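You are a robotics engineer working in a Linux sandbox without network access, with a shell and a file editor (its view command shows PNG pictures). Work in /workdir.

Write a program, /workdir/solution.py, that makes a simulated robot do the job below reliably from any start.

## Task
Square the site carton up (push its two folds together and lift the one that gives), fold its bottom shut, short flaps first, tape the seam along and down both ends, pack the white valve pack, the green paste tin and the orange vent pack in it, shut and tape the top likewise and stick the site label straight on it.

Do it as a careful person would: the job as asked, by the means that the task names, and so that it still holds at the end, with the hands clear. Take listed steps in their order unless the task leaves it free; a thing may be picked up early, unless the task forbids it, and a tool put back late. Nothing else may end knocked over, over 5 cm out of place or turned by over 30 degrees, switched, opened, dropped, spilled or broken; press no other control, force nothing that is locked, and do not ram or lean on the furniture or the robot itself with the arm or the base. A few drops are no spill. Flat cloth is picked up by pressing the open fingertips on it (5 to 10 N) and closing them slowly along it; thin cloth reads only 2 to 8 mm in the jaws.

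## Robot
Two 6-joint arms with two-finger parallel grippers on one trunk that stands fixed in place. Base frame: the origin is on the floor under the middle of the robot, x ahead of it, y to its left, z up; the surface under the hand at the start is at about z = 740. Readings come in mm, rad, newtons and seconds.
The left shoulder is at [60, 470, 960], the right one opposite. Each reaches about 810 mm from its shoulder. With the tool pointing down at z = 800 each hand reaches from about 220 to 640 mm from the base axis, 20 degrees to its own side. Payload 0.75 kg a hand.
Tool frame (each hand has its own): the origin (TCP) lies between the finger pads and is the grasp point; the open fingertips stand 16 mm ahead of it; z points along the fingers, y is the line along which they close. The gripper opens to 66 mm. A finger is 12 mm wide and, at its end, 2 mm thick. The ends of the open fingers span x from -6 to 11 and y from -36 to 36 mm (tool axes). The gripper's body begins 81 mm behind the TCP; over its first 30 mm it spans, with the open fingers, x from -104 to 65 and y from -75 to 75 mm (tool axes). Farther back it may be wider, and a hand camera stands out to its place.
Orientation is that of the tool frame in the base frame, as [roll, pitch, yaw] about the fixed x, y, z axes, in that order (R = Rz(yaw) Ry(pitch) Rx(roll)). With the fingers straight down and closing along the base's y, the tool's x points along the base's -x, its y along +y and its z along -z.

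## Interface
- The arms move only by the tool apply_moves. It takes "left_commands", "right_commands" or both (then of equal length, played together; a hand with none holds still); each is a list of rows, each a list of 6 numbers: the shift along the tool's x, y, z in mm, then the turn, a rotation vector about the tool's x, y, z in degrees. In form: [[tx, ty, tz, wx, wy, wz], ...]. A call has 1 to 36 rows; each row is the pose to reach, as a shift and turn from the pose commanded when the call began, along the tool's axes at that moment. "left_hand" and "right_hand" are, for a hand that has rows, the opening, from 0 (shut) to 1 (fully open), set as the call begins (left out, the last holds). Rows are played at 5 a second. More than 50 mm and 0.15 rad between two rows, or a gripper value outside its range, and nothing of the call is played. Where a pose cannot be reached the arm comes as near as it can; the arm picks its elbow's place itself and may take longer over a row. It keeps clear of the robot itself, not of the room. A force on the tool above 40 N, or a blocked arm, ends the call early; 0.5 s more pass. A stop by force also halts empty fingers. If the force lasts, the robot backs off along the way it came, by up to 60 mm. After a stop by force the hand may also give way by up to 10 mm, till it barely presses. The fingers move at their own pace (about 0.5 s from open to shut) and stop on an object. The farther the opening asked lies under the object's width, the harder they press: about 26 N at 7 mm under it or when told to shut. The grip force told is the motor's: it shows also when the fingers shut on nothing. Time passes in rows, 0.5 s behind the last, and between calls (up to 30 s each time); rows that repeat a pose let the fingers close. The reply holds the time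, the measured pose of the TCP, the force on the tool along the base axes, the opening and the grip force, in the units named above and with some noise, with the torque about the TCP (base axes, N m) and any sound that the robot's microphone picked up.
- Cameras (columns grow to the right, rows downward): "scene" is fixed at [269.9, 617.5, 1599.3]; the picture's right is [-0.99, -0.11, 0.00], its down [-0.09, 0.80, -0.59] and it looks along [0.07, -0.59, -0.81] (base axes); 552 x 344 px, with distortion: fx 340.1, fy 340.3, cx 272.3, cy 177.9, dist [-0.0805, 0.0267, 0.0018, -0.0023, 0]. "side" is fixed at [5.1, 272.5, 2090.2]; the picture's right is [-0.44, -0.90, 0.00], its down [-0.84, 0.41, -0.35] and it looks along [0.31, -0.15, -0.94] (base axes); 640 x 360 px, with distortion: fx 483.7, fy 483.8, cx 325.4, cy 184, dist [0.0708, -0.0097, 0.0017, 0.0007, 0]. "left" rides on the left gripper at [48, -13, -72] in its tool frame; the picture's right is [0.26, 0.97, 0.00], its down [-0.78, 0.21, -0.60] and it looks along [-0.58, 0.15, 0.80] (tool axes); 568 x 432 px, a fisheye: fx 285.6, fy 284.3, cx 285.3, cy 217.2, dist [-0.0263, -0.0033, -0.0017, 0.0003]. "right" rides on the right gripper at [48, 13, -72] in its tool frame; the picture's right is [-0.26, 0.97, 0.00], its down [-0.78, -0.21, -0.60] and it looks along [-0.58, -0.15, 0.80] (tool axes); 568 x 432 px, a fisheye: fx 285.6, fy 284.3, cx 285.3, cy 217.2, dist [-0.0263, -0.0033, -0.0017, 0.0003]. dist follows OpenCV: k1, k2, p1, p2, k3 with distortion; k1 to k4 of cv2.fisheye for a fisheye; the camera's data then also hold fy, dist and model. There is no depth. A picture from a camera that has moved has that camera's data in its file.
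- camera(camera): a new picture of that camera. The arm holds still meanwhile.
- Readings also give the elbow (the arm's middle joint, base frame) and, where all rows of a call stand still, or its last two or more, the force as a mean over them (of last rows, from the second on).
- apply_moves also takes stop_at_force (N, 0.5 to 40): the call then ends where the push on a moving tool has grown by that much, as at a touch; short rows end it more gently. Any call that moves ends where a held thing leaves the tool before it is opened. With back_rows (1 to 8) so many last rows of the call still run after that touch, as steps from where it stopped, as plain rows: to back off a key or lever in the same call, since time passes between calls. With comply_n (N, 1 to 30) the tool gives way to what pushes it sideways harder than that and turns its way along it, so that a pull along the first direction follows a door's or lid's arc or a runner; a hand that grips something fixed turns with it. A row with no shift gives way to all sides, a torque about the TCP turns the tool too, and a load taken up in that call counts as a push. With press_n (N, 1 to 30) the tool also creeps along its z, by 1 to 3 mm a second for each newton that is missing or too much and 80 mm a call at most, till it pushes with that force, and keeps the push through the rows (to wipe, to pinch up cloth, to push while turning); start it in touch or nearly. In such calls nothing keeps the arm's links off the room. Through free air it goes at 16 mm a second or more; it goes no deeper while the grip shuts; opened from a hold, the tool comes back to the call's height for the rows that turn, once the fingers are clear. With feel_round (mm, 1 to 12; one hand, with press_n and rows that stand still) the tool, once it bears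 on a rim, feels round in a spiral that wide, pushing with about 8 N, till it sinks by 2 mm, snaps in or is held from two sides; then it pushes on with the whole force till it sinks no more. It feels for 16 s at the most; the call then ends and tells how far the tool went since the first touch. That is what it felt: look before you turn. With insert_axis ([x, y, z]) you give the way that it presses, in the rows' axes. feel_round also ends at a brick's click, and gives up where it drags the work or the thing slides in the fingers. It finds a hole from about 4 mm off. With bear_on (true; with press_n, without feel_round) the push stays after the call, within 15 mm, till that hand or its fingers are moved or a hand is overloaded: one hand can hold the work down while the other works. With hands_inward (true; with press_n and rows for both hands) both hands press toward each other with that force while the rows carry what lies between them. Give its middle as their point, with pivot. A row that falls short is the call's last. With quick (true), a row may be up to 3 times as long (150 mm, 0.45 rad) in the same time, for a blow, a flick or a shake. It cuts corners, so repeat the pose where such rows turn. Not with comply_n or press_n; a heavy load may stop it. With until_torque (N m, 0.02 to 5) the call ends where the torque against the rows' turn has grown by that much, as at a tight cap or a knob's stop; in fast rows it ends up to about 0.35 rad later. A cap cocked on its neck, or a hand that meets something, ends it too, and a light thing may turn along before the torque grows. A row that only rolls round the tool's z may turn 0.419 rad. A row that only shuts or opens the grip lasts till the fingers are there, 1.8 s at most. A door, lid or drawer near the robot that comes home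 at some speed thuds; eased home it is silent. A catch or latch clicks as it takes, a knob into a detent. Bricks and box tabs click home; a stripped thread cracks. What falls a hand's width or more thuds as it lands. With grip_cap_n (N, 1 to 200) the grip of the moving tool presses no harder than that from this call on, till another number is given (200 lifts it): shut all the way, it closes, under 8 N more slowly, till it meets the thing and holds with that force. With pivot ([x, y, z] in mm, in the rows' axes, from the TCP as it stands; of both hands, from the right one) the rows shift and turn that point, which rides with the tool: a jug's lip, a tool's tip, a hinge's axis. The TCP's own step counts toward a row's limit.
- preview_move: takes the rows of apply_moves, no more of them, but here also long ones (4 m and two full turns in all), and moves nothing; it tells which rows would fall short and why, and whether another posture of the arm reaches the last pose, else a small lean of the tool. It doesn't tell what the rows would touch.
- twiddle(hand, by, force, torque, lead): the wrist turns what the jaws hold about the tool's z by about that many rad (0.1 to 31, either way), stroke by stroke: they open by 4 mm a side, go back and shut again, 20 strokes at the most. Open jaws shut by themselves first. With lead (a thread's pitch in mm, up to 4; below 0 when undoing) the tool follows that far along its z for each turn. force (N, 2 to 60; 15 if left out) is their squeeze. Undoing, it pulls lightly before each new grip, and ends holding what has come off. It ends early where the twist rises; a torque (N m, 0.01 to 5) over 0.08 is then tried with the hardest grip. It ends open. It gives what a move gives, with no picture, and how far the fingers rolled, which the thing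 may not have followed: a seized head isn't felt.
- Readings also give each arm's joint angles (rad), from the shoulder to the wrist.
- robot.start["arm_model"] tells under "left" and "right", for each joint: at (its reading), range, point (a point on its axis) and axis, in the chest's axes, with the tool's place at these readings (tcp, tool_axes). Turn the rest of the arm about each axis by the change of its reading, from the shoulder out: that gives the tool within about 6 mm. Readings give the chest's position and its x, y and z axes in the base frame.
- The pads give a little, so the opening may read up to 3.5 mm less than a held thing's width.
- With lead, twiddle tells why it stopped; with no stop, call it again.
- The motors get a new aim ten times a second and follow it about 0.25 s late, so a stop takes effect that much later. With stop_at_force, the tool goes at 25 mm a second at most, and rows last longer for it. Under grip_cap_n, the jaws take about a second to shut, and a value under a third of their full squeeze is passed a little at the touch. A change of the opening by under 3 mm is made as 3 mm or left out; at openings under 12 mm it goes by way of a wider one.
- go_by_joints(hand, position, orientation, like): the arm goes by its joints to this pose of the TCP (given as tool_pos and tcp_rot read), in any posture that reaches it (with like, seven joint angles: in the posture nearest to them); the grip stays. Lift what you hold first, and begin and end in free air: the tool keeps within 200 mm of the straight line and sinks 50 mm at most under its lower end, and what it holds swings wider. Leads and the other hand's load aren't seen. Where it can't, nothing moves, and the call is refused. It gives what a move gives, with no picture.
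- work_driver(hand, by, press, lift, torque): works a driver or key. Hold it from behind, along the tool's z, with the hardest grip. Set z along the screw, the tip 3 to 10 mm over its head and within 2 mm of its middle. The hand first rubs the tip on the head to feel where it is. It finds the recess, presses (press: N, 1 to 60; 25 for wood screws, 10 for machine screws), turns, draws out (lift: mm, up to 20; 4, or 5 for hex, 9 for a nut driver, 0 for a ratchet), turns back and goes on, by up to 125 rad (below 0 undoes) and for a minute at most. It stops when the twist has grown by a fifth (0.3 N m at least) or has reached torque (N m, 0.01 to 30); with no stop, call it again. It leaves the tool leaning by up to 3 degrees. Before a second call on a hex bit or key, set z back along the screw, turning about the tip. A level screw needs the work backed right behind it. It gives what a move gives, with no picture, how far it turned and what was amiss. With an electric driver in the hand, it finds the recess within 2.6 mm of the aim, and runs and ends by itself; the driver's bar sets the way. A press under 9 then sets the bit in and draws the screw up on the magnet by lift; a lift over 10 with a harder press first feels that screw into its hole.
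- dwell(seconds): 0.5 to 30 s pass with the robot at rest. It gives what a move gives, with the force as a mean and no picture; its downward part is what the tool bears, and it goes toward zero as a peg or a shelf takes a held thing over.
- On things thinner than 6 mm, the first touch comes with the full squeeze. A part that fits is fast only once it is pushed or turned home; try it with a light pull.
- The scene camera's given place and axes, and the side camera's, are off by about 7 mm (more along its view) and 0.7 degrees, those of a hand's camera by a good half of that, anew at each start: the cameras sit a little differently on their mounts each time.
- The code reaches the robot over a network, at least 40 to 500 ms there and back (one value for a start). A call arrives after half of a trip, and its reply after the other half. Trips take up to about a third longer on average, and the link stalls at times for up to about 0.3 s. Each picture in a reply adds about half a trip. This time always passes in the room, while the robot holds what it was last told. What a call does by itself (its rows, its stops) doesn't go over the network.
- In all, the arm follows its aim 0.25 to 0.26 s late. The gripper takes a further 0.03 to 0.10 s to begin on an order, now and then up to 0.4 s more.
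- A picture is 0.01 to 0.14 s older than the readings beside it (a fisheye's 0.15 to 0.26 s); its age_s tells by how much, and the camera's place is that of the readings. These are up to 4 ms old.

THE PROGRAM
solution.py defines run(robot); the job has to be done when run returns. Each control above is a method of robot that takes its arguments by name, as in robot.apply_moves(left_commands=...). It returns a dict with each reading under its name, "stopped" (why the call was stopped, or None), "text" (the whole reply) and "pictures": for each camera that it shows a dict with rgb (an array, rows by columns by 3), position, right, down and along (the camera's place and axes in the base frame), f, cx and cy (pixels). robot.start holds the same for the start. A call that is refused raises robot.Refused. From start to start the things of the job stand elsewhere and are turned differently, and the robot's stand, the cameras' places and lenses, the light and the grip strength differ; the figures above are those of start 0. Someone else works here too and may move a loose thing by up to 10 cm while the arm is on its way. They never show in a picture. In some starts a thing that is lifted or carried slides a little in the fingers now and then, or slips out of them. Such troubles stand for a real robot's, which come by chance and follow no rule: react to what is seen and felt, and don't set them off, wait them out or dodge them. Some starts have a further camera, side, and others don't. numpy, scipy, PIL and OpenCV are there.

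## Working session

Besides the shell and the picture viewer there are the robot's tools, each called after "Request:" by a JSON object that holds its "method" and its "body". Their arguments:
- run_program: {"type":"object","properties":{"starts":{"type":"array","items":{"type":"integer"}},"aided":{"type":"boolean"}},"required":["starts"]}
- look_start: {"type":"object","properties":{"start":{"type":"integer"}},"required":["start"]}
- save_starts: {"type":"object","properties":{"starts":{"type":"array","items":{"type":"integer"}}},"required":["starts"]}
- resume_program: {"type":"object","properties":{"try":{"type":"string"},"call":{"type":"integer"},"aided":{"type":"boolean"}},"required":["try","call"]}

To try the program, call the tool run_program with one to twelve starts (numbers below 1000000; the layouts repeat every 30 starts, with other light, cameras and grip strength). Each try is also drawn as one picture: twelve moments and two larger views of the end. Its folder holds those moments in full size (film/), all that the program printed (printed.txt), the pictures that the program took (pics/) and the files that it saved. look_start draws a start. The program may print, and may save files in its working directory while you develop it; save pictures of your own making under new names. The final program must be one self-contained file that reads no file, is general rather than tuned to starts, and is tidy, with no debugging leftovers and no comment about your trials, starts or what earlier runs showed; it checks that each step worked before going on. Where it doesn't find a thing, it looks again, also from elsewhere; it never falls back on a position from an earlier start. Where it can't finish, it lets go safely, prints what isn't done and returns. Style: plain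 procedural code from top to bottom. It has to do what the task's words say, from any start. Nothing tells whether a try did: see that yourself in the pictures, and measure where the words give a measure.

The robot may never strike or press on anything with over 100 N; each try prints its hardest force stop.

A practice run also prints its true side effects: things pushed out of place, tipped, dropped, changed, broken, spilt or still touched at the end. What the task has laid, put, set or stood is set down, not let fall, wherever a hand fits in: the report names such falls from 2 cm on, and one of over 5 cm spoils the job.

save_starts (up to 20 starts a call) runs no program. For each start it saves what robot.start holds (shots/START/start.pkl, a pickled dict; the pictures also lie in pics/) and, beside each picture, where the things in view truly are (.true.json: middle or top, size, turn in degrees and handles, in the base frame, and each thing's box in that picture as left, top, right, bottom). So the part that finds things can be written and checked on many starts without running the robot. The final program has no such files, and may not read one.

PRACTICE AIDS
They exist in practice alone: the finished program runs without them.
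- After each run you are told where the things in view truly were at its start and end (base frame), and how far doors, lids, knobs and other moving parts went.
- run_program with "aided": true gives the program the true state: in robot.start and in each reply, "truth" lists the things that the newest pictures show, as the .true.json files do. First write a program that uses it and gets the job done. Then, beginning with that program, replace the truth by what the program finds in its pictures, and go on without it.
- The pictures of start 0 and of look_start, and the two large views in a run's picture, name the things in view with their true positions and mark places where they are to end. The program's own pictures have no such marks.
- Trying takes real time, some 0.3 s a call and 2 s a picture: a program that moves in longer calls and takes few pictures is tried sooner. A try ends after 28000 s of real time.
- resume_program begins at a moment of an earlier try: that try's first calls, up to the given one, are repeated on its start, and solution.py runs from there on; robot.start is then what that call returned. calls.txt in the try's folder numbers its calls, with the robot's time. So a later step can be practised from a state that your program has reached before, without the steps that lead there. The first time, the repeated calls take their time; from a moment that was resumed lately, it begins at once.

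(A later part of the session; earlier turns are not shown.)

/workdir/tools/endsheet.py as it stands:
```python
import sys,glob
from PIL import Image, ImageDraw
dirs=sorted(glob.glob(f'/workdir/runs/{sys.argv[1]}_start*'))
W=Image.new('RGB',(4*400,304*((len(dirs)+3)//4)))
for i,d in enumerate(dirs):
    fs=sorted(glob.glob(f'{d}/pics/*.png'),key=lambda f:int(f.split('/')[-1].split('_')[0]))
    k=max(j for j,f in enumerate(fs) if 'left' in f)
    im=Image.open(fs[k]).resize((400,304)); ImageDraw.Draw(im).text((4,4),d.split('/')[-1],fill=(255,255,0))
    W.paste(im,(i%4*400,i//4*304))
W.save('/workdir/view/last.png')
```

Request:
{"method": "run_program", "body": {"starts": [185,196,197,198,199,200,201,202,203,204,205,206]}}

```text
start 185: the program ran to its end; ended at 2010 s after 931 calls; force stops 0; side effects: none; picture: runs/130_start185/film.png
truly, at the start (base frame, mm): site carton middle [423.0, -116.0, 742.0], turned -93.0 degrees; white valve pack middle [445.0, 146.0, 759.0], turned 69.0 degrees; site carton inside top [378.0, -113.0, 818.0], turned -93.0 degrees; green paste tin middle [532.0, 293.0, 758.0], turned 38.0 degrees; orange vent pack middle [309.0, 281.0, 756.0], turned -130.0 degrees; site label middle [562.0, 133.0, 815.0], turned -76.0 degrees; label feeder middle [588.0, 140.0, 777.0], turned -76.0 degrees; site carton left bottom flap middle [340.0, -75.0, 748.0], turned to 0.0 degrees (shut 90.0, open 0.0); site carton front bottom flap middle [334.0, -110.0, 742.0], turned to 0.0 degrees (shut 90.0, open 0.0); site carton left wall middle [425.0, -81.0, 748.0], turned to 2.0 degrees (shut 90.0, open 0.0); site carton back bottom flap middle [325.0, -260.0, 751.0], turned to 0.0 degrees (shut 90.0, open 0.0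); site carton back wall middle [414.0, -265.0, 751.0], turned to 178.0 degrees (shut 90.0, open 0.0); site carton left top flap middle [510.0, -86.0, 748.0], turned to 0.0 degrees (shut 90.0, open 0.0); site carton front top flap middle [512.0, -121.0, 742.0], turned to 0.0 degrees (shut 90.0, open 0.0); site carton back top flap middle [503.0, -271.0, 751.0], turned to 0.0 degrees (shut 90.0, open 0.0)
truly, at the end (base frame, mm): site carton middle [462.0, -97.0, 792.0], turned -42.0 degrees; white valve pack middle [373.0, -101.0, 766.0], turned 52.0 degrees; site carton inside top [411.0, -154.0, 748.0], turned -42.0 degrees; green paste tin middle [486.0, -173.0, 765.0], turned 48.0 degrees; orange vent pack middle [430.0, -132.0, 759.0], turned -132.0 degrees; site label middle [434.0, -127.0, 845.0], turned -131.0 degrees; blue tape gun middle [499.0, -511.0, 769.0], turned -1.0 degrees; site carton back top flap middle [385.0, -183.0, 843.0], turned to 90.2 degrees (shut 90.0, open 0.0); site carton right top flap middle [466.0, -203.0, 839.0], turned to 90.0 degrees (shut 90.0, open 0.0); site carton back wall middle [360.0, -211.0, 792.0], turned to 89.8 degrees (shut 90.0, open 0.0)
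truly, parts that move: site carton left bottom flap turns from 90 (shut) to 0 (open) degrees: 0 at the start, -0.2 to 133.7 on the way, 89.7 at the end; site carton front bottom flap turns from 90 (shut) to 0 (open) degrees: 0 at the start, -5.6 to 90.3 on the way, 90 at the end; site carton left wall turns from 90 (shut) to 0 (open) degrees: 2 at the start, 2 to 135 on the way, 90.2 at the end; site carton back bottom flap turns from 90 (shut) to 0 (open) degrees: 0 at the start, -0.1 to 90.3 on the way, 90 at the end; site carton back wall turns from 90 (shut) to 0 (open) degrees: 178 at the start, 45 to 178 on the way, 89.8 at the end; site carton left top flap turns from 90 (shut) to 0 (open) degrees: 0 at the start, 0 to 125.9 on the way, 90 at the end; site carton front top flap turns from 90 (shut) to 0 (open) degrees: 0 at the start, -0.3 to 90.3 on the way, 90.3 at the end; site carton back top flap turns from 90 (shut) to 0 (open) degrees: 0 at the start, -2.2 to 90.3 on the way, 90.2 at the end
Tape: 227 mm along the seam, and down the ends 50 mm and 50 mm
Mishap: the paste tin is no longer where it was
Tape: 227 mm along the seam, and down the ends 50 mm and 50 mm
Label: 0.6 degrees askew
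The carton is packed, taped and labelled.

start 196: the program ran to its end; ended at 2062 s after 943 calls; force stops 0; side effects: none; picture: runs/130_start196/film.png
truly, at the start (base frame, mm): white valve pack middle [326.0, 12.0, 759.0], turned 38.0 degrees; site carton inside top [445.0, -165.0, 818.0], turned -130.0 degrees; green paste tin middle [440.0, 244.0, 758.0], turned -98.0 degrees; orange vent pack middle [324.0, 177.0, 756.0], turned -76.0 degrees; site label middle [481.0, 121.0, 815.0], turned -105.0 degrees; label feeder middle [506.0, 114.0, 777.0], turned -105.0 degrees; site carton back bottom flap middle [315.0, -251.0, 751.0], turned to 0.0 degrees (shut 90.0, open 0.0); site carton front bottom flap middle [411.0, -136.0, 742.0], turned to 0.0 degrees (shut 90.0, open 0.0); site carton left bottom flap middle [436.0, -112.0, 748.0], turned to 0.0 degrees (shut 90.0, open 0.0); site carton right bottom flap middle [295.0, -281.0, 744.0], turned to -0.0 degrees (shut 90.0, open 0.0); site carton back wall middle [383.0, -308.0, 751.0], turned to 178.0 degrees (shut 90.0, open 0.0); site carton left wall middle [502.0, -166.0, 748.0], turned to 2.0 degrees (shut 90.0, open 0.0); site carton left top flap middle [567.0, -221.0, 748.0], turned to 0.0 degrees (shut 90.0, open 0.0); site carton back top flap middle [451.0, -365.0, 751.0], turned to 0.0 degrees (shut 90.0, open 0.0); site carton front top flap middle [547.0, -250.0, 742.0], turned to 0.0 degrees (shut 90.0, open 0.0)
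truly, at the end (base frame, mm): site carton middle [473.0, -95.0, 792.0], turned -41.0 degrees; site carton inside top [422.0, -153.0, 748.0], turned -41.0 degrees; green paste tin middle [490.0, -173.0, 765.0], turned -50.0 degrees; orange vent pack middle [437.0, -128.0, 759.0], turned -131.0 degrees; site label middle [438.0, -126.0, 845.0], turned -131.0 degrees; blue tape gun middle [441.0, -550.0, 769.0], turned 2.0 degrees; site carton back top flap middle [393.0, -179.0, 843.0], turned to 90.2 degrees (shut 90.0, open 0.0); site carton right top flap middle [476.0, -199.0, 839.0], turned to 89.9 degrees (shut 90.0, open 0.0); site carton back wall middle [368.0, -208.0, 792.0], turned to 88.1 degrees (shut 90.0, open 0.0)
truly, parts that move: site carton back bottom flap turns from 90 (shut) to 0 (open) degrees: 0 at the start, 0 to 90.3 on the way, 90 at the end; site carton front bottom flap turns from 90 (shut) to 0 (open) degrees: 0 at the start, -5.8 to 90.3 on the way, 90 at the end; site carton left bottom flap turns from 90 (shut) to 0 (open) degrees: 0 at the start, 0 to 137.7 on the way, 89.7 at the end; site carton right bottom flap turns from 90 (shut) to 0 (open) degrees: -0 at the start, -0 to 137.9 on the way, 89.7 at the end; site carton back wall turns from 90 (shut) to 0 (open) degrees: 178 at the start, 45 to 178 on the way, 88.1 at the end; site carton left wall turns from 90 (shut) to 0 (open) degrees: 2 at the start, 2 to 135 on the way, 91.9 at the end; site carton left top flap turns from 90 (shut) to 0 (open) degrees: 0 at the start, -0.8 to 127.9 on the way, 89.9 at the end; site carton back top flap turns from 90 (shut) to 0 (open) degrees: 0 at the start, -0.9 to 90.3 on the way, 90.2 at the end
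Tape: 227 mm along the seam, and down the ends 50 mm and 50 mm
Tape: 227 mm along the seam, and down the ends 50 mm and 50 mm
Label: 0.6 degrees askew
The carton is packed, taped and labelled.

start 197: the program ran to its end; ended at 1956 s after 902 calls; force stops 0; side effects: none; picture: runs/130_start197/film.png
truly, at the start (base frame, mm): site carton middle [465.0, -125.0, 742.0], turned -90.0 degrees; white valve pack middle [378.0, 62.0, 759.0], turned 140.0 degrees; site carton inside top [420.0, -125.0, 818.0], turned -90.0 degrees; green paste tin middle [420.0, 254.0, 758.0], turned -157.0 degrees; orange vent pack middle [485.0, 51.0, 756.0], turned 91.0 degrees; site label middle [580.0, 100.0, 815.0], turned -90.0 degrees; site carton left bottom flap middle [380.0, -90.0, 748.0], turned to 0.0 degrees (shut 90.0, open 0.0); site carton front bottom flap middle [376.0, -125.0, 742.0], turned to 0.0 degrees (shut 90.0, open 0.0); site carton left wall middle [465.0, -90.0, 748.0], turned to 2.0 degrees (shut 90.0, open 0.0); site carton back bottom flap middle [376.0, -275.0, 751.0], turned to 0.0 degrees (shut 90.0, open 0.0); site carton right bottom flap middle [380.0, -310.0, 744.0], turned to -0.0 degrees (shut 90.0, open 0.0); site carton back wall middle [465.0, -275.0, 751.0], turned to 178.0 degrees (shut 90.0, open 0.0); site carton left top flap middle [550.0, -90.0, 748.0], turned to 0.0 degrees (shut 90.0, open 0.0); site carton right wall middle [465.0, -310.0, 744.0], turned to 2.0 degrees (shut 90.0, open 0.0); site carton front top flap middle [554.0, -125.0, 742.0], turned to 0.0 degrees (shut 90.0, open 0.0); label feeder middle [606.0, 100.0, 777.0], turned -90.0 degrees
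truly, at the end (base frame, mm): site carton middle [475.0, -104.0, 792.0], turned -41.0 degrees; white valve pack middle [384.0, -111.0, 766.0], turned 53.0 degrees; site carton inside top [425.0, -162.0, 748.0], turned -41.0 degrees; green paste tin middle [495.0, -177.0, 765.0], turned -167.0 degrees; orange vent pack middle [440.0, -142.0, 759.0], turned 50.0 degrees; site label middle [443.0, -135.0, 845.0], turned -130.0 degrees; blue tape gun middle [468.0, -532.0, 769.0], turned 9.0 degrees; site carton back top flap middle [398.0, -190.0, 843.0], turned to 90.1 degrees (shut 90.0, open 0.0); site carton right top flap middle [481.0, -209.0, 839.0], turned to 90.0 degrees (shut 90.0, open 0.0); site carton back wall middle [374.0, -219.0, 792.0], turned to 89.4 degrees (shut 90.0, open 0.0)
truly, parts that move: site carton left bottom flap turns from 90 (shut) to 0 (open) degrees: 0 at the start, 0 to 137.4 on the way, 89.7 at the end; site carton front bottom flap turns from 90 (shut) to 0 (open) degrees: 0 at the start, -7.8 to 90.3 on the way, 90 at the end; site carton left wall turns from 90 (shut) to 0 (open) degrees: 2 at the start, 2 to 133.4 on the way, 90.6 at the end; site carton back bottom flap turns from 90 (shut) to 0 (open) degrees: 0 at the start, -0.2 to 90.3 on the way, 90 at the end; site carton right bottom flap turns from 90 (shut) to 0 (open) degrees: -0 at the start, -0 to 137 on the way, 89.7 at the end; site carton back wall turns from 90 (shut) to 0 (open) degrees: 178 at the start, 46.6 to 178 on the way, 89.4 at the end; site carton left top flap turns from 90 (shut) to 0 (open) degrees: 0 at the start, -0.4 to 127.6 on the way, 90 at the end; site carton right wall turns from 90 (shut) to 0 (open) degrees: 2 at the start, 2 to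 133.4 on the way, 90.6 at the end
Tape: 227 mm along the seam, and down the ends 50 mm and 50 mm
Tape: 227 mm along the seam, and down the ends 50 mm and 50 mm
Label: 0.2 degrees askew
The carton is packed, taped and labelled.

start 198: the program ran to its end; ended at 1933 s after 943 calls; force stops 0; side effects: none; picture: runs/130_start198/film.png
truly, at the start (base frame, mm): site carton middle [463.0, -67.0, 742.0], turned -84.0 degrees; white valve pack middle [387.0, 284.0, 759.0], turned 30.0 degrees; site carton inside top [418.0, -71.0, 818.0], turned -84.0 degrees; green paste tin middle [644.0, 158.0, 758.0], turned 81.0 degrees; orange vent pack middle [287.0, 13.0, 756.0], turned 73.0 degrees; site label middle [484.0, 141.0, 815.0], turned -95.0 degrees; site carton back bottom flap middle [389.0, -224.0, 751.0], turned to 0.0 degrees (shut 90.0, open 0.0); site carton right bottom flap middle [396.0, -259.0, 744.0], turned to -0.0 degrees (shut 90.0, open 0.0); site carton back wall middle [477.0, -216.0, 751.0], turned to 178.0 degrees (shut 90.0, open 0.0); site carton front bottom flap middle [374.0, -75.0, 742.0], turned to 0.0 degrees (shut 90.0, open 0.0); site carton left bottom flap middle [375.0, -40.0, 748.0], turned to 0.0 degrees (shut 90.0, open 0.0); site carton right wall middle [481.0, -251.0, 744.0], turned to 2.0 degrees (shut 90.0, open 0.0); site carton left wall middle [459.0, -32.0, 748.0], turned to 2.0 degrees (shut 90.0, open 0.0); site carton back top flap middle [566.0, -207.0, 751.0], turned to 0.0 degrees (shut 90.0, open 0.0); label feeder middle [510.0, 139.0, 777.0], turned -95.0 degrees; site carton right top flap middle [565.0, -242.0, 744.0], turned to -0.0 degrees (shut 90.0, open 0.0)
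truly, at the end (base frame, mm): site carton middle [472.0, -97.0, 792.0], turned -42.0 degrees; white valve pack middle [378.0, -101.0, 766.0], turned 51.0 degrees; site carton inside top [421.0, -154.0, 748.0], turned -42.0 degrees; green paste tin middle [492.0, -173.0, 765.0], turned 124.0 degrees; orange vent pack middle [437.0, -130.0, 759.0], turned 50.0 degrees; site label middle [439.0, -130.0, 845.0], turned -132.0 degrees; blue tape gun middle [443.0, -436.0, 769.0], turned 16.0 degrees; site carton back top flap middle [393.0, -181.0, 843.0], turned to 90.2 degrees (shut 90.0, open 0.0); site carton right top flap middle [475.0, -202.0, 839.0], turned to 89.9 degrees (shut 90.0, open 0.0); site carton back wall middle [367.0, -209.0, 792.0], turned to 89.1 degrees (shut 90.0, open 0.0)
truly, parts that move: site carton back bottom flap turns from 90 (shut) to 0 (open) degrees: 0 at the start, -0.2 to 90.3 on the way, 90 at the end; site carton right bottom flap turns from 90 (shut) to 0 (open) degrees: -0 at the start, -0 to 133.5 on the way, 89.7 at the end; site carton back wall turns from 90 (shut) to 0 (open) degrees: 178 at the start, 45 to 178 on the way, 89.1 at the end; site carton front bottom flap turns from 90 (shut) to 0 (open) degrees: 0 at the start, -4.2 to 90.3 on the way, 90 at the end; site carton left bottom flap turns from 90 (shut) to 0 (open) degrees: 0 at the start, 0 to 136.4 on the way, 89.7 at the end; site carton right wall turns from 90 (shut) to 0 (open) degrees: 2 at the start, 2 to 135 on the way, 90.9 at the end; site carton left wall turns from 90 (shut) to 0 (open) degrees: 2 at the start, 2 to 135 on the way, 90.9 at the end; site carton back top flap turns from 90 (shut) to 0 (open) degrees: 0 at the start, -1.6 to 90.3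 on the way, 90.2 at the end
Tape: 227 mm along the seam, and down the ends 50 mm and 50 mm
Tape: 227 mm along the seam, and down the ends 50 mm and 50 mm
Label: 0.1 degrees askew
The carton is packed, taped and labelled.

start 199: the program ran to its end; ended at 1968 s after 865 calls; force stops 0; side effects: none; picture: runs/130_start199/film.png
truly, at the start (base frame, mm): site carton middle [407.0, -155.0, 742.0], turned -68.0 degrees; white valve pack middle [381.0, 52.0, 759.0], turned 103.0 degrees; site carton inside top [365.0, -172.0, 818.0], turned -68.0 degrees; green paste tin middle [402.0, 211.0, 758.0], turned 176.0 degrees; orange vent pack middle [307.0, 237.0, 756.0], turned 20.0 degrees; site label middle [528.0, 108.0, 815.0], turned -107.0 degrees; site carton left bottom flap middle [315.0, -154.0, 748.0], turned to 0.0 degrees (shut 90.0, open 0.0); site carton front bottom flap middle [324.0, -188.0, 742.0], turned to 0.0 degrees (shut 90.0, open 0.0); site carton left wall middle [394.0, -123.0, 748.0], turned to 2.0 degrees (shut 90.0, open 0.0); site carton back bottom flap middle [380.0, -327.0, 751.0], turned to 0.0 degrees (shut 90.0, open 0.0); site carton left top flap middle [473.0, -91.0, 748.0], turned to 0.0 degrees (shut 90.0, open 0.0); site carton back wall middle [462.0, -295.0, 751.0], turned to 178.0 degrees (shut 90.0, open 0.0); site carton front top flap middle [489.0, -123.0, 742.0], turned to 0.0 degrees (shut 90.0, open 0.0); site carton back top flap middle [545.0, -262.0, 751.0], turned to 0.0 degrees (shut 90.0, open 0.0); label feeder middle [553.0, 101.0, 777.0], turned -107.0 degrees
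truly, at the end (base frame, mm): site carton middle [471.0, -93.0, 792.0], turned -41.0 degrees; white valve pack middle [378.0, -102.0, 766.0], turned 49.0 degrees; site carton inside top [421.0, -151.0, 748.0], turned -41.0 degrees; green paste tin middle [497.0, -165.0, 765.0], turned 167.0 degrees; orange vent pack middle [439.0, -130.0, 759.0], turned 50.0 degrees; site label middle [440.0, -124.0, 845.0], turned -131.0 degrees; blue tape gun middle [509.0, -493.0, 769.0], turned 5.0 degrees; site carton back top flap middle [394.0, -179.0, 843.0], turned to 90.1 degrees (shut 90.0, open 0.0); site carton right top flap middle [476.0, -198.0, 839.0], turned to 90.0 degrees (shut 90.0, open 0.0); site carton back wall middle [369.0, -208.0, 792.0], turned to 89.6 degrees (shut 90.0, open 0.0)
truly, parts that move: site carton left bottom flap turns from 90 (shut) to 0 (open) degrees: 0 at the start, 0 to 136.1 on the way, 89.7 at the end; site carton front bottom flap turns from 90 (shut) to 0 (open) degrees: 0 at the start, -4.3 to 90.3 on the way, 90 at the end; site carton left wall turns from 90 (shut) to 0 (open) degrees: 2 at the start, 2 to 135 on the way, 90.4 at the end; site carton back bottom flap turns from 90 (shut) to 0 (open) degrees: 0 at the start, 0 to 90.3 on the way, 90 at the end; site carton left top flap turns from 90 (shut) to 0 (open) degrees: 0 at the start, 0 to 124.5 on the way, 90 at the end; site carton back wall turns from 90 (shut) to 0 (open) degrees: 178 at the start, 45 to 178 on the way, 89.6 at the end; site carton front top flap turns from 90 (shut) to 0 (open) degrees: 0 at the start, -1.7 to 90.3 on the way, 90.3 at the end; site carton back top flap turns from 90 (shut) to 0 (open) degrees: 0 at the start, -1.7 to 90.3 on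 the way, 90.1 at the end
Tape: 227 mm along the seam, and down the ends 50 mm and 50 mm
Tape: 227 mm along the seam, and down the ends 50 mm and 50 mm
Label: -0.0 degrees askew
The carton is packed, taped and labelled.

start 200: the program ran to its end; ended at 2143 s after 951 calls; force stops 0; side effects: none; picture: runs/130_start200/film.png
truly, at the start (base frame, mm): site carton middle [484.0, -257.0, 742.0], turned -97.0 degrees; white valve pack middle [382.0, -42.0, 759.0], turned 41.0 degrees; site carton inside top [440.0, -251.0, 818.0], turned -97.0 degrees; green paste tin middle [369.0, 67.0, 758.0], turned -107.0 degrees; orange vent pack middle [554.0, 189.0, 756.0], turned 105.0 degrees; site label middle [522.0, 50.0, 815.0], turned -97.0 degrees; label feeder middle [548.0, 47.0, 777.0], turned -97.0 degrees; site carton left bottom flap middle [404.0, -212.0, 748.0], turned to 0.0 degrees (shut 90.0, open 0.0); site carton front bottom flap middle [396.0, -246.0, 742.0], turned to 0.0 degrees (shut 90.0, open 0.0); site carton back bottom flap middle [378.0, -395.0, 751.0], turned to 0.0 degrees (shut 90.0, open 0.0); site carton left wall middle [488.0, -222.0, 748.0], turned to 2.0 degrees (shut 90.0, open 0.0); site carton right bottom flap middle [378.0, -430.0, 744.0], turned to -0.0 degrees (shut 90.0, open 0.0); site carton back wall middle [466.0, -405.0, 751.0], turned to 178.0 degrees (shut 90.0, open 0.0); site carton left top flap middle [572.0, -232.0, 748.0], turned to 0.0 degrees (shut 90.0, open 0.0); site carton right wall middle [462.0, -441.0, 744.0], turned to 2.0 degrees (shut 90.0, open 0.0); site carton front top flap middle [572.0, -267.0, 742.0], turned to 0.0 degrees (shut 90.0, open 0.0)
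truly, at the end (base frame, mm): site carton middle [477.0, -94.0, 792.0], turned -41.0 degrees; white valve pack middle [385.0, -99.0, 766.0], turned 51.0 degrees; site carton inside top [426.0, -152.0, 748.0], turned -41.0 degrees; orange vent pack middle [442.0, -132.0, 759.0], turned 48.0 degrees; site label middle [445.0, -125.0, 845.0], turned -131.0 degrees; blue tape gun middle [494.0, -645.0, 769.0], turned 0.0 degrees; site carton back top flap middle [399.0, -179.0, 843.0], turned to 90.1 degrees (shut 90.0, open 0.0); site carton right top flap middle [481.0, -199.0, 839.0], turned to 90.0 degrees (shut 90.0, open 0.0); site carton back wall middle [374.0, -208.0, 792.0], turned to 89.2 degrees (shut 90.0, open 0.0)
truly, parts that move: site carton left bottom flap turns from 90 (shut) to 0 (open) degrees: 0 at the start, 0 to 139 on the way, 89.7 at the end; site carton front bottom flap turns from 90 (shut) to 0 (open) degrees: 0 at the start, -7.1 to 90.3 on the way, 90 at the end; site carton back bottom flap turns from 90 (shut) to 0 (open) degrees: 0 at the start, -2.2 to 90.3 on the way, 90 at the end; site carton left wall turns from 90 (shut) to 0 (open) degrees: 2 at the start, 2 to 135 on the way, 90.8 at the end; site carton right bottom flap turns from 90 (shut) to 0 (open) degrees: -0 at the start, -0 to 136.1 on the way, 89.7 at the end; site carton back wall turns from 90 (shut) to 0 (open) degrees: 178 at the start, 45 to 178 on the way, 89.2 at the end; site carton left top flap turns from 90 (shut) to 0 (open) degrees: 0 at the start, 0 to 127.8 on the way, 90 at the end; site carton right wall turns from 90 (shut) to 0 (open) degrees: 2 at the start, 2 to 135 on the way, 90.8 at the end
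Tape: 227 mm along the seam, and down the ends 50 mm and 50 mm
Mishap: the valve pack was not caught squarely
Tape: 227 mm along the seam, and down the ends 50 mm and 50 mm
Label: 0.2 degrees askew
The carton is packed, taped and labelled.

start 201: the program ran to its end; ended at 2704 s after 1124 calls; force stops 0; side effects: none; picture: runs/130_start201/film.png
truly, at the start (base frame, mm): white valve pack middle [362.0, 57.0, 759.0], turned -162.0 degrees; site carton inside top [525.0, -214.0, 818.0], turned -90.0 degrees; green paste tin middle [528.0, 188.0, 758.0], turned 128.0 degrees; orange vent pack middle [380.0, -46.0, 756.0], turned -35.0 degrees; site label middle [482.0, 15.0, 815.0], turned -89.0 degrees; label feeder middle [508.0, 16.0, 777.0], turned -89.0 degrees; site carton back bottom flap middle [482.0, -364.0, 751.0], turned to 0.0 degrees (shut 90.0, open 0.0); site carton front bottom flap middle [481.0, -214.0, 742.0], turned to 0.0 degrees (shut 90.0, open 0.0); site carton left bottom flap middle [485.0, -179.0, 748.0], turned to 0.0 degrees (shut 90.0, open 0.0); site carton right bottom flap middle [486.0, -399.0, 744.0], turned to -0.0 degrees (shut 90.0, open 0.0); site carton back wall middle [571.0, -364.0, 751.0], turned to 178.0 degrees (shut 90.0, open 0.0); site carton left wall middle [570.0, -179.0, 748.0], turned to 2.0 degrees (shut 90.0, open 0.0); site carton right wall middle [571.0, -399.0, 744.0], turned to 2.0 degrees (shut 90.0, open 0.0); site carton back top flap middle [660.0, -363.0, 751.0], turned to 0.0 degrees (shut 90.0, open 0.0); site carton front top flap middle [659.0, -213.0, 742.0], turned to 0.0 degrees (shut 90.0, open 0.0); site carton left top flap middle [655.0, -178.0, 748.0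], turned to 0.0 degrees (shut 90.0, open 0.0)
truly, at the end (base frame, mm): site carton middle [488.0, -125.0, 792.0], turned -37.0 degrees; white valve pack middle [399.0, -136.0, 766.0], turned 56.0 degrees; site carton inside top [441.0, -186.0, 748.0], turned -37.0 degrees; green paste tin middle [515.0, -198.0, 765.0], turned -180.0 degrees; orange vent pack middle [456.0, -164.0, 759.0], turned 52.0 degrees; site label middle [458.0, -160.0, 845.0], turned -127.0 degrees; blue tape gun middle [538.0, -635.0, 769.0], turned 19.0 degrees; site carton back top flap middle [417.0, -216.0, 843.0], turned to 90.1 degrees (shut 90.0, open 0.0); site carton back wall middle [394.0, -247.0, 792.0], turned to 89.8 degrees (shut 90.0, open 0.0); site carton right top flap middle [499.0, -230.0, 839.0], turned to 89.9 degrees (shut 90.0, open 0.0); site carton right wall middle [530.0, -254.0, 792.0], turned to 90.2 degrees (shut 90.0, open 0.0)
truly, parts that move: site carton back bottom flap turns from 90 (shut) to 0 (open) degrees: 0 at the start, -0.3 to 90.3 on the way, 90 at the end; site carton front bottom flap turns from 90 (shut) to 0 (open) degrees: 0 at the start, -7.3 to 90.3 on the way, 90 at the end; site carton left bottom flap turns from 90 (shut) to 0 (open) degrees: 0 at the start, -1 to 139.3 on the way, 89.7 at the end; site carton right bottom flap turns from 90 (shut) to 0 (open) degrees: -0 at the start, -0 to 137.1 on the way, 89.7 at the end; site carton back wall turns from 90 (shut) to 0 (open) degrees: 178 at the start, 45 to 178 on the way, 89.8 at the end; site carton left wall turns from 90 (shut) to 0 (open) degrees: 2 at the start, 2 to 135 on the way, 90.2 at the end; site carton right wall turns from 90 (shut) to 0 (open) degrees: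 2 at the start, 2 to 135 on the way, 90.2 at the end; site carton back top flap turns from 90 (shut) to 0 (open) degrees: 0 at the start, -1.7 to 90.3 on the way, 90.1 at the end
Mishap: the valve pack was not caught squarely
Tape: 227 mm along the seam, and down the ends 0 mm and 8 mm
Mishap: stopped in row 7 (right hand): the held thing left the tool; the commanded pose is now the measured one
Tape: 227 mm along the seam, and down the ends 50 mm and 50 mm
Tape: 227 mm along the seam, and down the ends 50 mm and 50 mm
Label: 0.3 degrees askew
The carton is packed, taped and labelled.

start 202: the program ran to its end; ended at 2067 s after 897 calls; force stops 0; side effects: none; picture: runs/130_start202/film.png
truly, at the start (base frame, mm): site carton middle [465.0, -11.0, 742.0], turned -86.0 degrees; white valve pack middle [388.0, 268.0, 759.0], turned -6.0 degrees; site carton inside top [421.0, -14.0, 818.0], turned -86.0 degrees; green paste tin middle [329.0, 186.0, 758.0], turned 117.0 degrees; orange vent pack middle [463.0, 163.0, 756.0], turned 26.0 degrees; site label middle [613.0, 232.0, 815.0], turned -64.0 degrees; site carton front bottom flap middle [377.0, -17.0, 742.0], turned to 0.0 degrees (shut 90.0, open 0.0); site carton left bottom flap middle [378.0, 18.0, 748.0], turned to 0.0 degrees (shut 90.0, open 0.0); site carton back bottom flap middle [387.0, -166.0, 751.0], turned to 0.0 degrees (shut 90.0, open 0.0); site carton left wall middle [463.0, 24.0, 748.0], turned to 2.0 degrees (shut 90.0, open 0.0); site carton right bottom flap middle [393.0, -201.0, 744.0], turned to -0.0 degrees (shut 90.0, open 0.0); site carton back wall middle [475.0, -161.0, 751.0], turned to 178.0 degrees (shut 90.0, open 0.0); site carton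 right wall middle [478.0, -196.0, 744.0], turned to 2.0 degrees (shut 90.0, open 0.0); site carton left top flap middle [548.0, 30.0, 748.0], turned to 0.0 degrees (shut 90.0, open 0.0); site carton front top flap middle [554.0, -5.0, 742.0], turned to 0.0 degrees (shut 90.0, open 0.0); site carton back top flap middle [564.0, -155.0, 751.0], turned to 0.0 degrees (shut 90.0, open 0.0)
truly, at the end (base frame, mm): site carton middle [480.0, -108.0, 792.0], turned -43.0 degrees; white valve pack middle [390.0, -110.0, 766.0], turned 48.0 degrees; green paste tin middle [499.0, -185.0, 765.0], turned 120.0 degrees; orange vent pack middle [444.0, -145.0, 759.0], turned 46.0 degrees; site label middle [449.0, -140.0, 845.0], turned -133.0 degrees; blue tape gun middle [507.0, -386.0, 769.0], turned 26.0 degrees; site carton back top flap middle [400.0, -192.0, 843.0], turned to 90.1 degrees (shut 90.0, open 0.0); site carton right top flap middle [481.0, -214.0, 839.0], turned to 90.0 degrees (shut 90.0, open 0.0); site carton back wall middle [374.0, -219.0, 792.0], turned to 89.8 degrees (shut 90.0, open 0.0); site carton right wall middle [508.0, -241.0, 792.0], turned to 90.2 degrees (shut 90.0, open 0.0)
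truly, parts that move: site carton front bottom flap turns from 90 (shut) to 0 (open) degrees: 0 at the start, -5.5 to 90.3 on the way, 90 at the end; site carton left bottom flap turns from 90 (shut) to 0 (open) degrees: 0 at the start, -0.7 to 139.6 on the way, 89.7 at the end; site carton back bottom flap turns from 90 (shut) to 0 (open) degrees: 0 at the start, 0 to 90.3 on the way, 90 at the end; site carton left wall turns from 90 (shut) to 0 (open) degrees: 2 at the start, 2 to 135 on the way, 90.2 at the end; site carton right bottom flap turns from 90 (shut) to 0 (open) degrees: -0 at the start, -0 to 134.6 on the way, 89.7 at the end; site carton back wall turns from 90 (shut) to 0 (open) degrees: 178 at the start, 45 to 178 on the way, 89.8 at the end; site carton right wall turns from 90 (shut) to 0 (open) degrees: 2 at the start, 2 to 135 on the way, 90.2 at the end; site carton left top flap turns from 90 (shut) to 0 (open) degrees: 0 at the start, 0 to 126.1 on the way, 90 at the end
Tape: 227 mm along the seam, and down the ends 50 mm and 50 mm
Tape: 227 mm along the seam, and down the ends 50 mm and 50 mm
Label: 0.2 degrees askew
The carton is packed, taped and labelled.

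start 203: the program ran to its end; ended at 2067 s after 973 calls; force stops 0; side effects: none; picture: runs/130_start203/film.png
truly, at the start (base frame, mm): site carton middle [456.0, -153.0, 742.0], turned -92.0 degrees; white valve pack middle [561.0, 268.0, 759.0], turned 19.0 degrees; site carton inside top [412.0, -151.0, 818.0], turned -92.0 degrees; green paste tin middle [420.0, 130.0, 758.0], turned -18.0 degrees; orange vent pack middle [533.0, 134.0, 756.0], turned 98.0 degrees; site label middle [634.0, 101.0, 815.0], turned -100.0 degrees; site carton left bottom flap middle [373.0, -115.0, 748.0], turned to 0.0 degrees (shut 90.0, open 0.0); site carton front bottom flap middle [368.0, -150.0, 742.0], turned to 0.0 degrees (shut 90.0, open 0.0); site carton left wall middle [458.0, -118.0, 748.0], turned to 2.0 degrees (shut 90.0, open 0.0); site carton back bottom flap middle [363.0, -300.0, 751.0], turned to 0.0 degrees (shut 90.0, open 0.0); site carton left top flap middle [542.0, -121.0, 748.0], turned to 0.0 degrees (shut 90.0, open 0.0); site carton back wall middle [451.0, -303.0, 751.0], turned to 178.0 degrees (shut 90.0, open 0.0); site carton front top flap middle [545.0, -156.0, 742.0], turned to 0.0 degrees (shut 90.0, open 0.0); site carton right bottom flap middle [365.0, -335.0, 744.0], turned to -0.0 degrees (shut 90.0, open 0.0); label feeder middle [660.0, 97.0, 777.0], turned -100.0 degrees; site carton right wall middle [450.0, -338.0, 744.0], turned to 2.0 degrees (shut 90.0, open 0.0)
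truly, at the end (base frame, mm): site carton middle [526.0, -84.0, 792.0], turned -33.0 degrees; white valve pack middle [438.0, -101.0, 766.0], turned 57.0 degrees; site carton inside top [483.0, -149.0, 748.0], turned -33.0 degrees; green paste tin middle [558.0, -161.0, 765.0], turned -7.0 degrees; orange vent pack middle [499.0, -124.0, 759.0], turned 56.0 degrees; site label middle [498.0, -120.0, 845.0], turned -124.0 degrees; blue tape gun middle [554.0, -532.0, 769.0], turned -19.0 degrees; site carton back top flap middle [460.0, -180.0, 843.0], turned to 90.1 degrees (shut 90.0, open 0.0); site carton back wall middle [439.0, -212.0, 792.0], turned to 89.2 degrees (shut 90.0, open 0.0)
truly, parts that move: site carton left bottom flap turns from 90 (shut) to 0 (open) degrees: 0 at the start, 0 to 133.9 on the way, 89.7 at the end; site carton front bottom flap turns from 90 (shut) to 0 (open) degrees: 0 at the start, -6.5 to 90.3 on the way, 90 at the end; site carton left wall turns from 90 (shut) to 0 (open) degrees: 2 at the start, 2 to 135 on the way, 90.8 at the end; site carton back bottom flap turns from 90 (shut) to 0 (open) degrees: 0 at the start, -2 to 90.3 on the way, 90 at the end; site carton left top flap turns from 90 (shut) to 0 (open) degrees: 0 at the start, 0 to 123.3 on the way, 90 at the end; site carton back wall turns from 90 (shut) to 0 (open) degrees: 178 at the start, 45 to 178 on the way, 89.2 at the end; site carton front top flap turns from 90 (shut) to 0 (open) degrees: 0 at the start, -2.3 to 90.3 on the way, 90.3 at the end; site carton right bottom flap turns from 90 (shut) to 0 (open) degrees: -0 at the start, -0 to 134.6 on the way, 89.7 at the end
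Tape: 227 mm along the seam, and down the ends 50 mm and 46 mm
Mishap: stopped in row 1 (right hand): the held thing left the tool; the commanded pose is now the measured one
Mishap: the paste tin is no longer where it was
Tape: 227 mm along the seam, and down the ends 50 mm and 50 mm
Label: -0.9 degrees askew
The carton is packed, taped and labelled.

start 204: the program ran to its end; ended at 2059 s after 1016 calls; force stops 0; side effects: none; picture: runs/130_start204/film.png
truly, at the start (base frame, mm): site carton middle [411.0, -75.0, 742.0], turned -96.0 degrees; white valve pack middle [345.0, 132.0, 759.0], turned 132.0 degrees; site carton inside top [367.0, -70.0, 818.0], turned -96.0 degrees; green paste tin middle [542.0, 369.0, 758.0], turned 95.0 degrees; orange vent pack middle [465.0, 160.0, 756.0], turned -108.0 degrees; site label middle [619.0, 101.0, 815.0], turned -71.0 degrees; site carton back bottom flap middle [308.0, -215.0, 751.0], turned to 0.0 degrees (shut 90.0, open 0.0); site carton front bottom flap middle [323.0, -66.0, 742.0], turned to 0.0 degrees (shut 90.0, open 0.0); site carton left bottom flap middle [330.0, -31.0, 748.0], turned to 0.0 degrees (shut 90.0, open 0.0); site carton back wall middle [397.0, -224.0, 751.0], turned to 178.0 degrees (shut 90.0, open 0.0); site carton left wall middle [415.0, -40.0, 748.0], turned to 2.0 degrees (shut 90.0, open 0.0); site carton right bottom flap middle [309.0, -251.0, 744.0], turned to -0.0 degrees (shut 90.0, open 0.0); site carton right wall middle [393.0, -259.0, 744.0], turned to 2.0 degrees (shut 90.0, open 0.0); site carton back top flap middle [485.0, -232.0, 751.0], turned to 0.0 degrees (shut 90.0, open 0.0); site carton front top flap middle [500.0, -83.0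, 742.0], turned to 0.0 degrees (shut 90.0, open 0.0); site carton left top flap middle [499.0, -48.0, 748.0], turned to 0.0 degrees (shut 90.0, open 0.0)
truly, at the end (base frame, mm): site carton middle [480.0, -105.0, 792.0], turned -43.0 degrees; white valve pack middle [390.0, -109.0, 766.0], turned -133.0 degrees; green paste tin middle [495.0, -183.0, 765.0], turned 87.0 degrees; orange vent pack middle [445.0, -144.0, 759.0], turned -133.0 degrees; site label middle [447.0, -137.0, 845.0], turned -133.0 degrees; blue tape gun middle [535.0, -462.0, 769.0], turned 19.0 degrees; site carton back top flap middle [401.0, -189.0, 843.0], turned to 90.1 degrees (shut 90.0, open 0.0); site carton right top flap middle [481.0, -212.0, 839.0], turned to 89.9 degrees (shut 90.0, open 0.0); site carton back wall middle [374.0, -217.0, 792.0], turned to 90.3 degrees (shut 90.0, open 0.0)
truly, parts that move: site carton back bottom flap turns from 90 (shut) to 0 (open) degrees: 0 at the start, 0 to 90.3 on the way, 90 at the end; site carton front bottom flap turns from 90 (shut) to 0 (open) degrees: 0 at the start, -6.4 to 90.3 on the way, 90 at the end; site carton left bottom flap turns from 90 (shut) to 0 (open) degrees: 0 at the start, 0 to 131.6 on the way, 89.7 at the end; site carton back wall turns from 90 (shut) to 0 (open) degrees: 178 at the start, 45 to 178 on the way, 90.3 at the end; site carton left wall turns from 90 (shut) to 0 (open) degrees: 2 at the start, 2 to 135 on the way, 89.7 at the end; site carton right bottom flap turns from 90 (shut) to 0 (open) degrees: -0 at the start, -0 to 133.1 on the way, 89.7 at the end; site carton right wall turns from 90 (shut) to 0 (open) degrees: 2 at the start, 2 to 135 on the way, 89.7 at the end; site carton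 back top flap turns from 90 (shut) to 0 (open) degrees: 0 at the start, -2.1 to 90.3 on the way, 90.1 at the end
Mishap: stopped in row 10 (right hand): the held thing left the tool; the commanded pose is now the measured one
Tape: 227 mm along the seam, and down the ends 50 mm and 50 mm
Tape: 227 mm along the seam, and down the ends 50 mm and 50 mm
Label: 0.1 degrees askew
The carton is packed, taped and labelled.

start 205: the program ran to its end; ended at 1818 s after 867 calls; force stops 0; side effects: none; picture: runs/130_start205/film.png
truly, at the start (base frame, mm): site carton middle [465.0, -125.0, 742.0], turned -90.0 degrees; white valve pack middle [349.0, 205.0, 759.0], turned -178.0 degrees; site carton inside top [420.0, -125.0, 818.0], turned -90.0 degrees; green paste tin middle [459.0, 198.0, 758.0], turned -135.0 degrees; orange vent pack middle [460.0, 80.0, 756.0], turned -95.0 degrees; site label middle [580.0, 100.0, 815.0], turned -90.0 degrees; site carton left bottom flap middle [380.0, -90.0, 748.0], turned to 0.0 degrees (shut 90.0, open 0.0); site carton front bottom flap middle [376.0, -125.0, 742.0], turned to 0.0 degrees (shut 90.0, open 0.0); site carton left wall middle [465.0, -90.0, 748.0], turned to 2.0 degrees (shut 90.0, open 0.0); site carton back bottom flap middle [376.0, -275.0, 751.0], turned to 0.0 degrees (shut 90.0, open 0.0); site carton back wall middle [465.0, -275.0, 751.0], turned to 178.0 degrees (shut 90.0, open 0.0); site carton left top flap middle [550.0, -90.0, 748.0], turned to 0.0 degrees (shut 90.0, open 0.0); site carton front top flap middle [554.0, -125.0, 742.0], turned to 0.0 degrees (shut 90.0, open 0.0); site carton back top flap middle [554.0, -275.0, 751.0], turned to 0.0 degrees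 (shut 90.0, open 0.0); label feeder middle [606.0, 100.0, 777.0], turned -90.0 degrees
truly, at the end (base frame, mm): site carton middle [472.0, -98.0, 792.0], turned -43.0 degrees; white valve pack middle [383.0, -100.0, 766.0], turned -131.0 degrees; green paste tin middle [492.0, -171.0, 765.0], turned -161.0 degrees; orange vent pack middle [436.0, -135.0, 759.0], turned -132.0 degrees; site label middle [440.0, -129.0, 845.0], turned -133.0 degrees; blue tape gun middle [469.0, -531.0, 769.0], turned 9.0 degrees; site carton right top flap middle [473.0, -204.0, 839.0], turned to 90.0 degrees (shut 90.0, open 0.0); site carton back top flap middle [392.0, -182.0, 843.0], turned to 90.1 degrees (shut 90.0, open 0.0); site carton back wall middle [366.0, -210.0, 792.0], turned to 89.7 degrees (shut 90.0, open 0.0)
truly, parts that move: site carton left bottom flap turns from 90 (shut) to 0 (open) degrees: 0 at the start, 0 to 139.6 on the way, 89.7 at the end; site carton front bottom flap turns from 90 (shut) to 0 (open) degrees: 0 at the start, -9.2 to 90.3 on the way, 90 at the end; site carton left wall turns from 90 (shut) to 0 (open) degrees: 2 at the start, 2 to 133.7 on the way, 90.3 at the end; site carton back bottom flap turns from 90 (shut) to 0 (open) degrees: 0 at the start, -0.7 to 90.3 on the way, 90 at the end; site carton back wall turns from 90 (shut) to 0 (open) degrees: 178 at the start, 46.3 to 178 on the way, 89.7 at the end; site carton left top flap turns from 90 (shut) to 0 (open) degrees: 0 at the start, 0 to 126.9 on the way, 90 at the end; site carton front top flap turns from 90 (shut) to 0 (open) degrees: 0 at the start, -0.4 to 90.3 on the way, 90.3 at the end; site carton back top flap turns from 90 (shut) to 0 (open) degrees: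 0 at the start, -1.5 to 90.3 on the way, 90.1 at the end
Tape: 227 mm along the seam, and down the ends 50 mm and 50 mm
Mishap: the vent pack is no longer where it was
Tape: 227 mm along the seam, and down the ends 50 mm and 50 mm
Label: -0.2 degrees askew
The carton is packed, taped and labelled.

start 206: the program ran to its end; ended at 1808 s after 878 calls; force stops 0; side effects: none; picture: runs/130_start206/film.png
truly, at the start (base frame, mm): site carton middle [370.0, -166.0, 742.0], turned -89.0 degrees; white valve pack middle [347.0, 199.0, 759.0], turned 116.0 degrees; site carton inside top [326.0, -167.0, 818.0], turned -89.0 degrees; green paste tin middle [478.0, 164.0, 758.0], turned 113.0 degrees; orange vent pack middle [313.0, 22.0, 756.0], turned -16.0 degrees; site label middle [554.0, 30.0, 815.0], turned -95.0 degrees; site carton left bottom flap middle [285.0, -132.0, 748.0], turned to 0.0 degrees (shut 90.0, open 0.0); site carton left wall middle [369.0, -131.0, 748.0], turned to 2.0 degrees (shut 90.0, open 0.0); site carton front bottom flap middle [281.0, -167.0, 742.0], turned to 0.0 degrees (shut 90.0, open 0.0); label feeder middle [580.0, 27.0, 777.0], turned -95.0 degrees; site carton left top flap middle [454.0, -129.0, 748.0], turned to 0.0 degrees (shut 90.0, open 0.0); site carton front top flap middle [459.0, -164.0, 742.0], turned to 0.0 degrees (shut 90.0, open 0.0); site carton back bottom flap middle [284.0, -317.0, 751.0], turned to 0.0 degrees (shut 90.0, open 0.0); site carton back wall middle [373.0, -316.0, 751.0], turned to 178.0 degrees (shut 90.0, open 0.0); site carton right bottom flap middle [289.0, -352.0, 744.0], turned to -0.0 degrees (shut 90.0, open 0.0); site carton back top flap middle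 [462.0, -314.0, 751.0], turned to 0.0 degrees (shut 90.0, open 0.0)
truly, at the end (base frame, mm): site carton middle [471.0, -104.0, 792.0], turned -44.0 degrees; white valve pack middle [381.0, -106.0, 766.0], turned 48.0 degrees; site carton inside top [417.0, -159.0, 748.0], turned -44.0 degrees; green paste tin middle [486.0, -181.0, 765.0], turned 105.0 degrees; orange vent pack middle [435.0, -140.0, 759.0], turned -133.0 degrees; site label middle [441.0, -131.0, 845.0], turned -132.0 degrees; blue tape gun middle [452.0, -515.0, 769.0], turned 8.0 degrees; site carton right top flap middle [470.0, -209.0, 839.0], turned to 89.9 degrees (shut 90.0, open 0.0); site carton back top flap middle [390.0, -186.0, 843.0], turned to 90.1 degrees (shut 90.0, open 0.0); site carton back wall middle [363.0, -214.0, 792.0], turned to 89.6 degrees (shut 90.0, open 0.0)
truly, parts that move: site carton left bottom flap turns from 90 (shut) to 0 (open) degrees: 0 at the start, 0 to 137.4 on the way, 89.7 at the end; site carton left wall turns from 90 (shut) to 0 (open) degrees: 2 at the start, 2 to 135 on the way, 90.4 at the end; site carton front bottom flap turns from 90 (shut) to 0 (open) degrees: 0 at the start, -5.5 to 90.3 on the way, 90 at the end; site carton left top flap turns from 90 (shut) to 0 (open) degrees: 0 at the start, 0 to 126.4 on the way, 89.9 at the end; site carton front top flap turns from 90 (shut) to 0 (open) degrees: 0 at the start, -1.1 to 90.3 on the way, 90.3 at the end; site carton back bottom flap turns from 90 (shut) to 0 (open) degrees: 0 at the start, -0.4 to 90.3 on the way, 90 at the end; site carton back wall turns from 90 (shut) to 0 (open) degrees: 178 at the start, 45 to 178 on the way, 89.6 at the end; site carton right bottom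 flap turns from 90 (shut) to 0 (open) degrees: -0 at the start, -0 to 132.1 on the way, 89.7 at the end
Mishap: stopped in row 22 (right hand): the held thing left the tool; the commanded pose is now the measured one
Tape: 227 mm along the seam, and down the ends 50 mm and 50 mm
Tape: 227 mm along the seam, and down the ends 50 mm and 50 mm
Label: 2.0 degrees askew
The carton is packed, taped and labelled.
```

```bash
cd /workdir && cmp solution.py old/solution_129.py && echo "solution.py is the tested file" && python3 tools/endsheet.py 130; for s in 196 200 201 203; do echo == $s; ls runs/130_start$s/pics | grep png | sort -n | sed 's/.png//' | awk -F_ '$1>330' | tr '\n' ' '; echo; done; echo; grep -nE "open\(|pickle|imwrite|truth|^import|^from" solution.py; grep -niE "#.*(trial|start [0-9]|earlier run|debug|todo)" solution.py
```

```text
solution.py is the tested file
== 196
332_left 336_right 354_left 359_right 376_left 378_right 387_left 390_right 393_right 396_right 403_right 409_right 463_right 471_left 474_right 497_left 502_right 505_left 508_right 520_left 524_right 528_left 531_right 535_left 548_left 551_right 556_right 566_right 569_right 576_right 579_left 582_right 586_left 589_right 593_left 606_left 609_right 614_right 631_right 634_left 637_right 640_left 644_right 648_left 661_left 664_right 668_right 687_right 690_left 693_right 704_left 708_right 725_left 729_right 737_left 741_right 759_left 763_right 781_left 785_right 803_left 805_right 813_left 816_right 819_right 822_right 829_right 834_right 886_right 894_left 898_right 901_left 904_right 907_left 921_left 982_left 986_right 989_right 992_right 997_right 1001_right 
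== 200
342_left 346_right 361_left 365_right 383_left 385_right 394_left 397_right 400_right 403_right 409_right 415_right 465_right 474_left 477_right 500_left 504_right 507_left 510_right 523_left 527_right 530_left 533_right 537_left 550_left 553_right 557_right 571_left 574_right 577_left 581_right 585_right 593_right 597_right 605_right 608_left 611_right 614_left 617_right 621_left 634_left 638_right 642_right 657_right 661_left 664_right 667_left 670_right 674_left 687_left 691_right 695_right 714_right 717_left 720_right 732_left 736_right 752_left 756_right 771_left 775_right 792_left 796_right 813_left 815_right 824_left 827_right 830_right 833_right 840_right 845_right 898_right 906_left 910_right 913_left 916_right 919_left 931_left 991_left 995_right 998_right 1001_right 1008_right 1012_right 
== 201
335_right 350_left 354_right 369_left 373_right 388_left 392_right 409_left 412_right 420_left 423_right 426_right 429_right 437_right 442_right 498_right 505_left 508_right 511_left 514_right 521_left 525_right 542_left 544_right 552_left 555_right 559_right 562_right 569_right 574_right 634_right 637_right 640_right 652_right 655_right 658_right 661_right 664_right 671_right 676_right 684_left 688_right 709_left 713_right 716_left 719_right 731_left 735_right 738_left 741_right 747_left 760_left 763_right 767_right 775_right 779_right 787_right 790_left 793_right 796_left 799_right 803_left 816_left 820_right 825_right 842_right 845_left 848_right 851_left 855_right 859_left 872_left 875_right 879_right 893_right 896_left 899_right 911_left 915_right 932_left 936_right 951_left 956_right 971_left 975_right 992_left 994_right 1004_left 1007_right 1010_right 1013_right 1020_right 1025_right 1075_right 1082_left 1086_right 1089_left 1093_right 1096_left 1108_left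 1168_left 1172_right 1175_right 1178_right 1183_right 1187_right 
== 203
384_right 392_left 396_right 417_left 421_right 424_left 427_right 440_left 444_right 447_left 451_right 456_left 469_left 474_right 478_right 486_right 490_right 497_right 501_left 504_right 507_left 510_right 514_left 527_left 531_right 535_right 550_left 554_right 557_right 560_left 563_left 566_right 569_right 572_left 575_right 579_left 582_right 585_left 590_right 594_right 603_left 606_right 609_left 613_right 617_left 632_left 636_right 640_right 658_right 661_left 664_right 667_left 670_right 674_left 686_left 690_right 694_right 713_right 716_left 719_right 733_left 737_right 752_left 756_right 765_left 769_right 786_left 790_right 807_left 811_right 828_left 830_right 839_left 842_right 845_right 849_right 856_right 862_right 914_right 922_left 926_right 929_left 933_right 936_left 947_left 1005_left 1009_right 1012_right 1015_right 1022_right 1029_right 

1:import re
2:from itertools import product
4:import numpy as np
5:import cv2
6:from scipy.optimize import least_squares
7:from scipy.spatial.transform import Rotation
```

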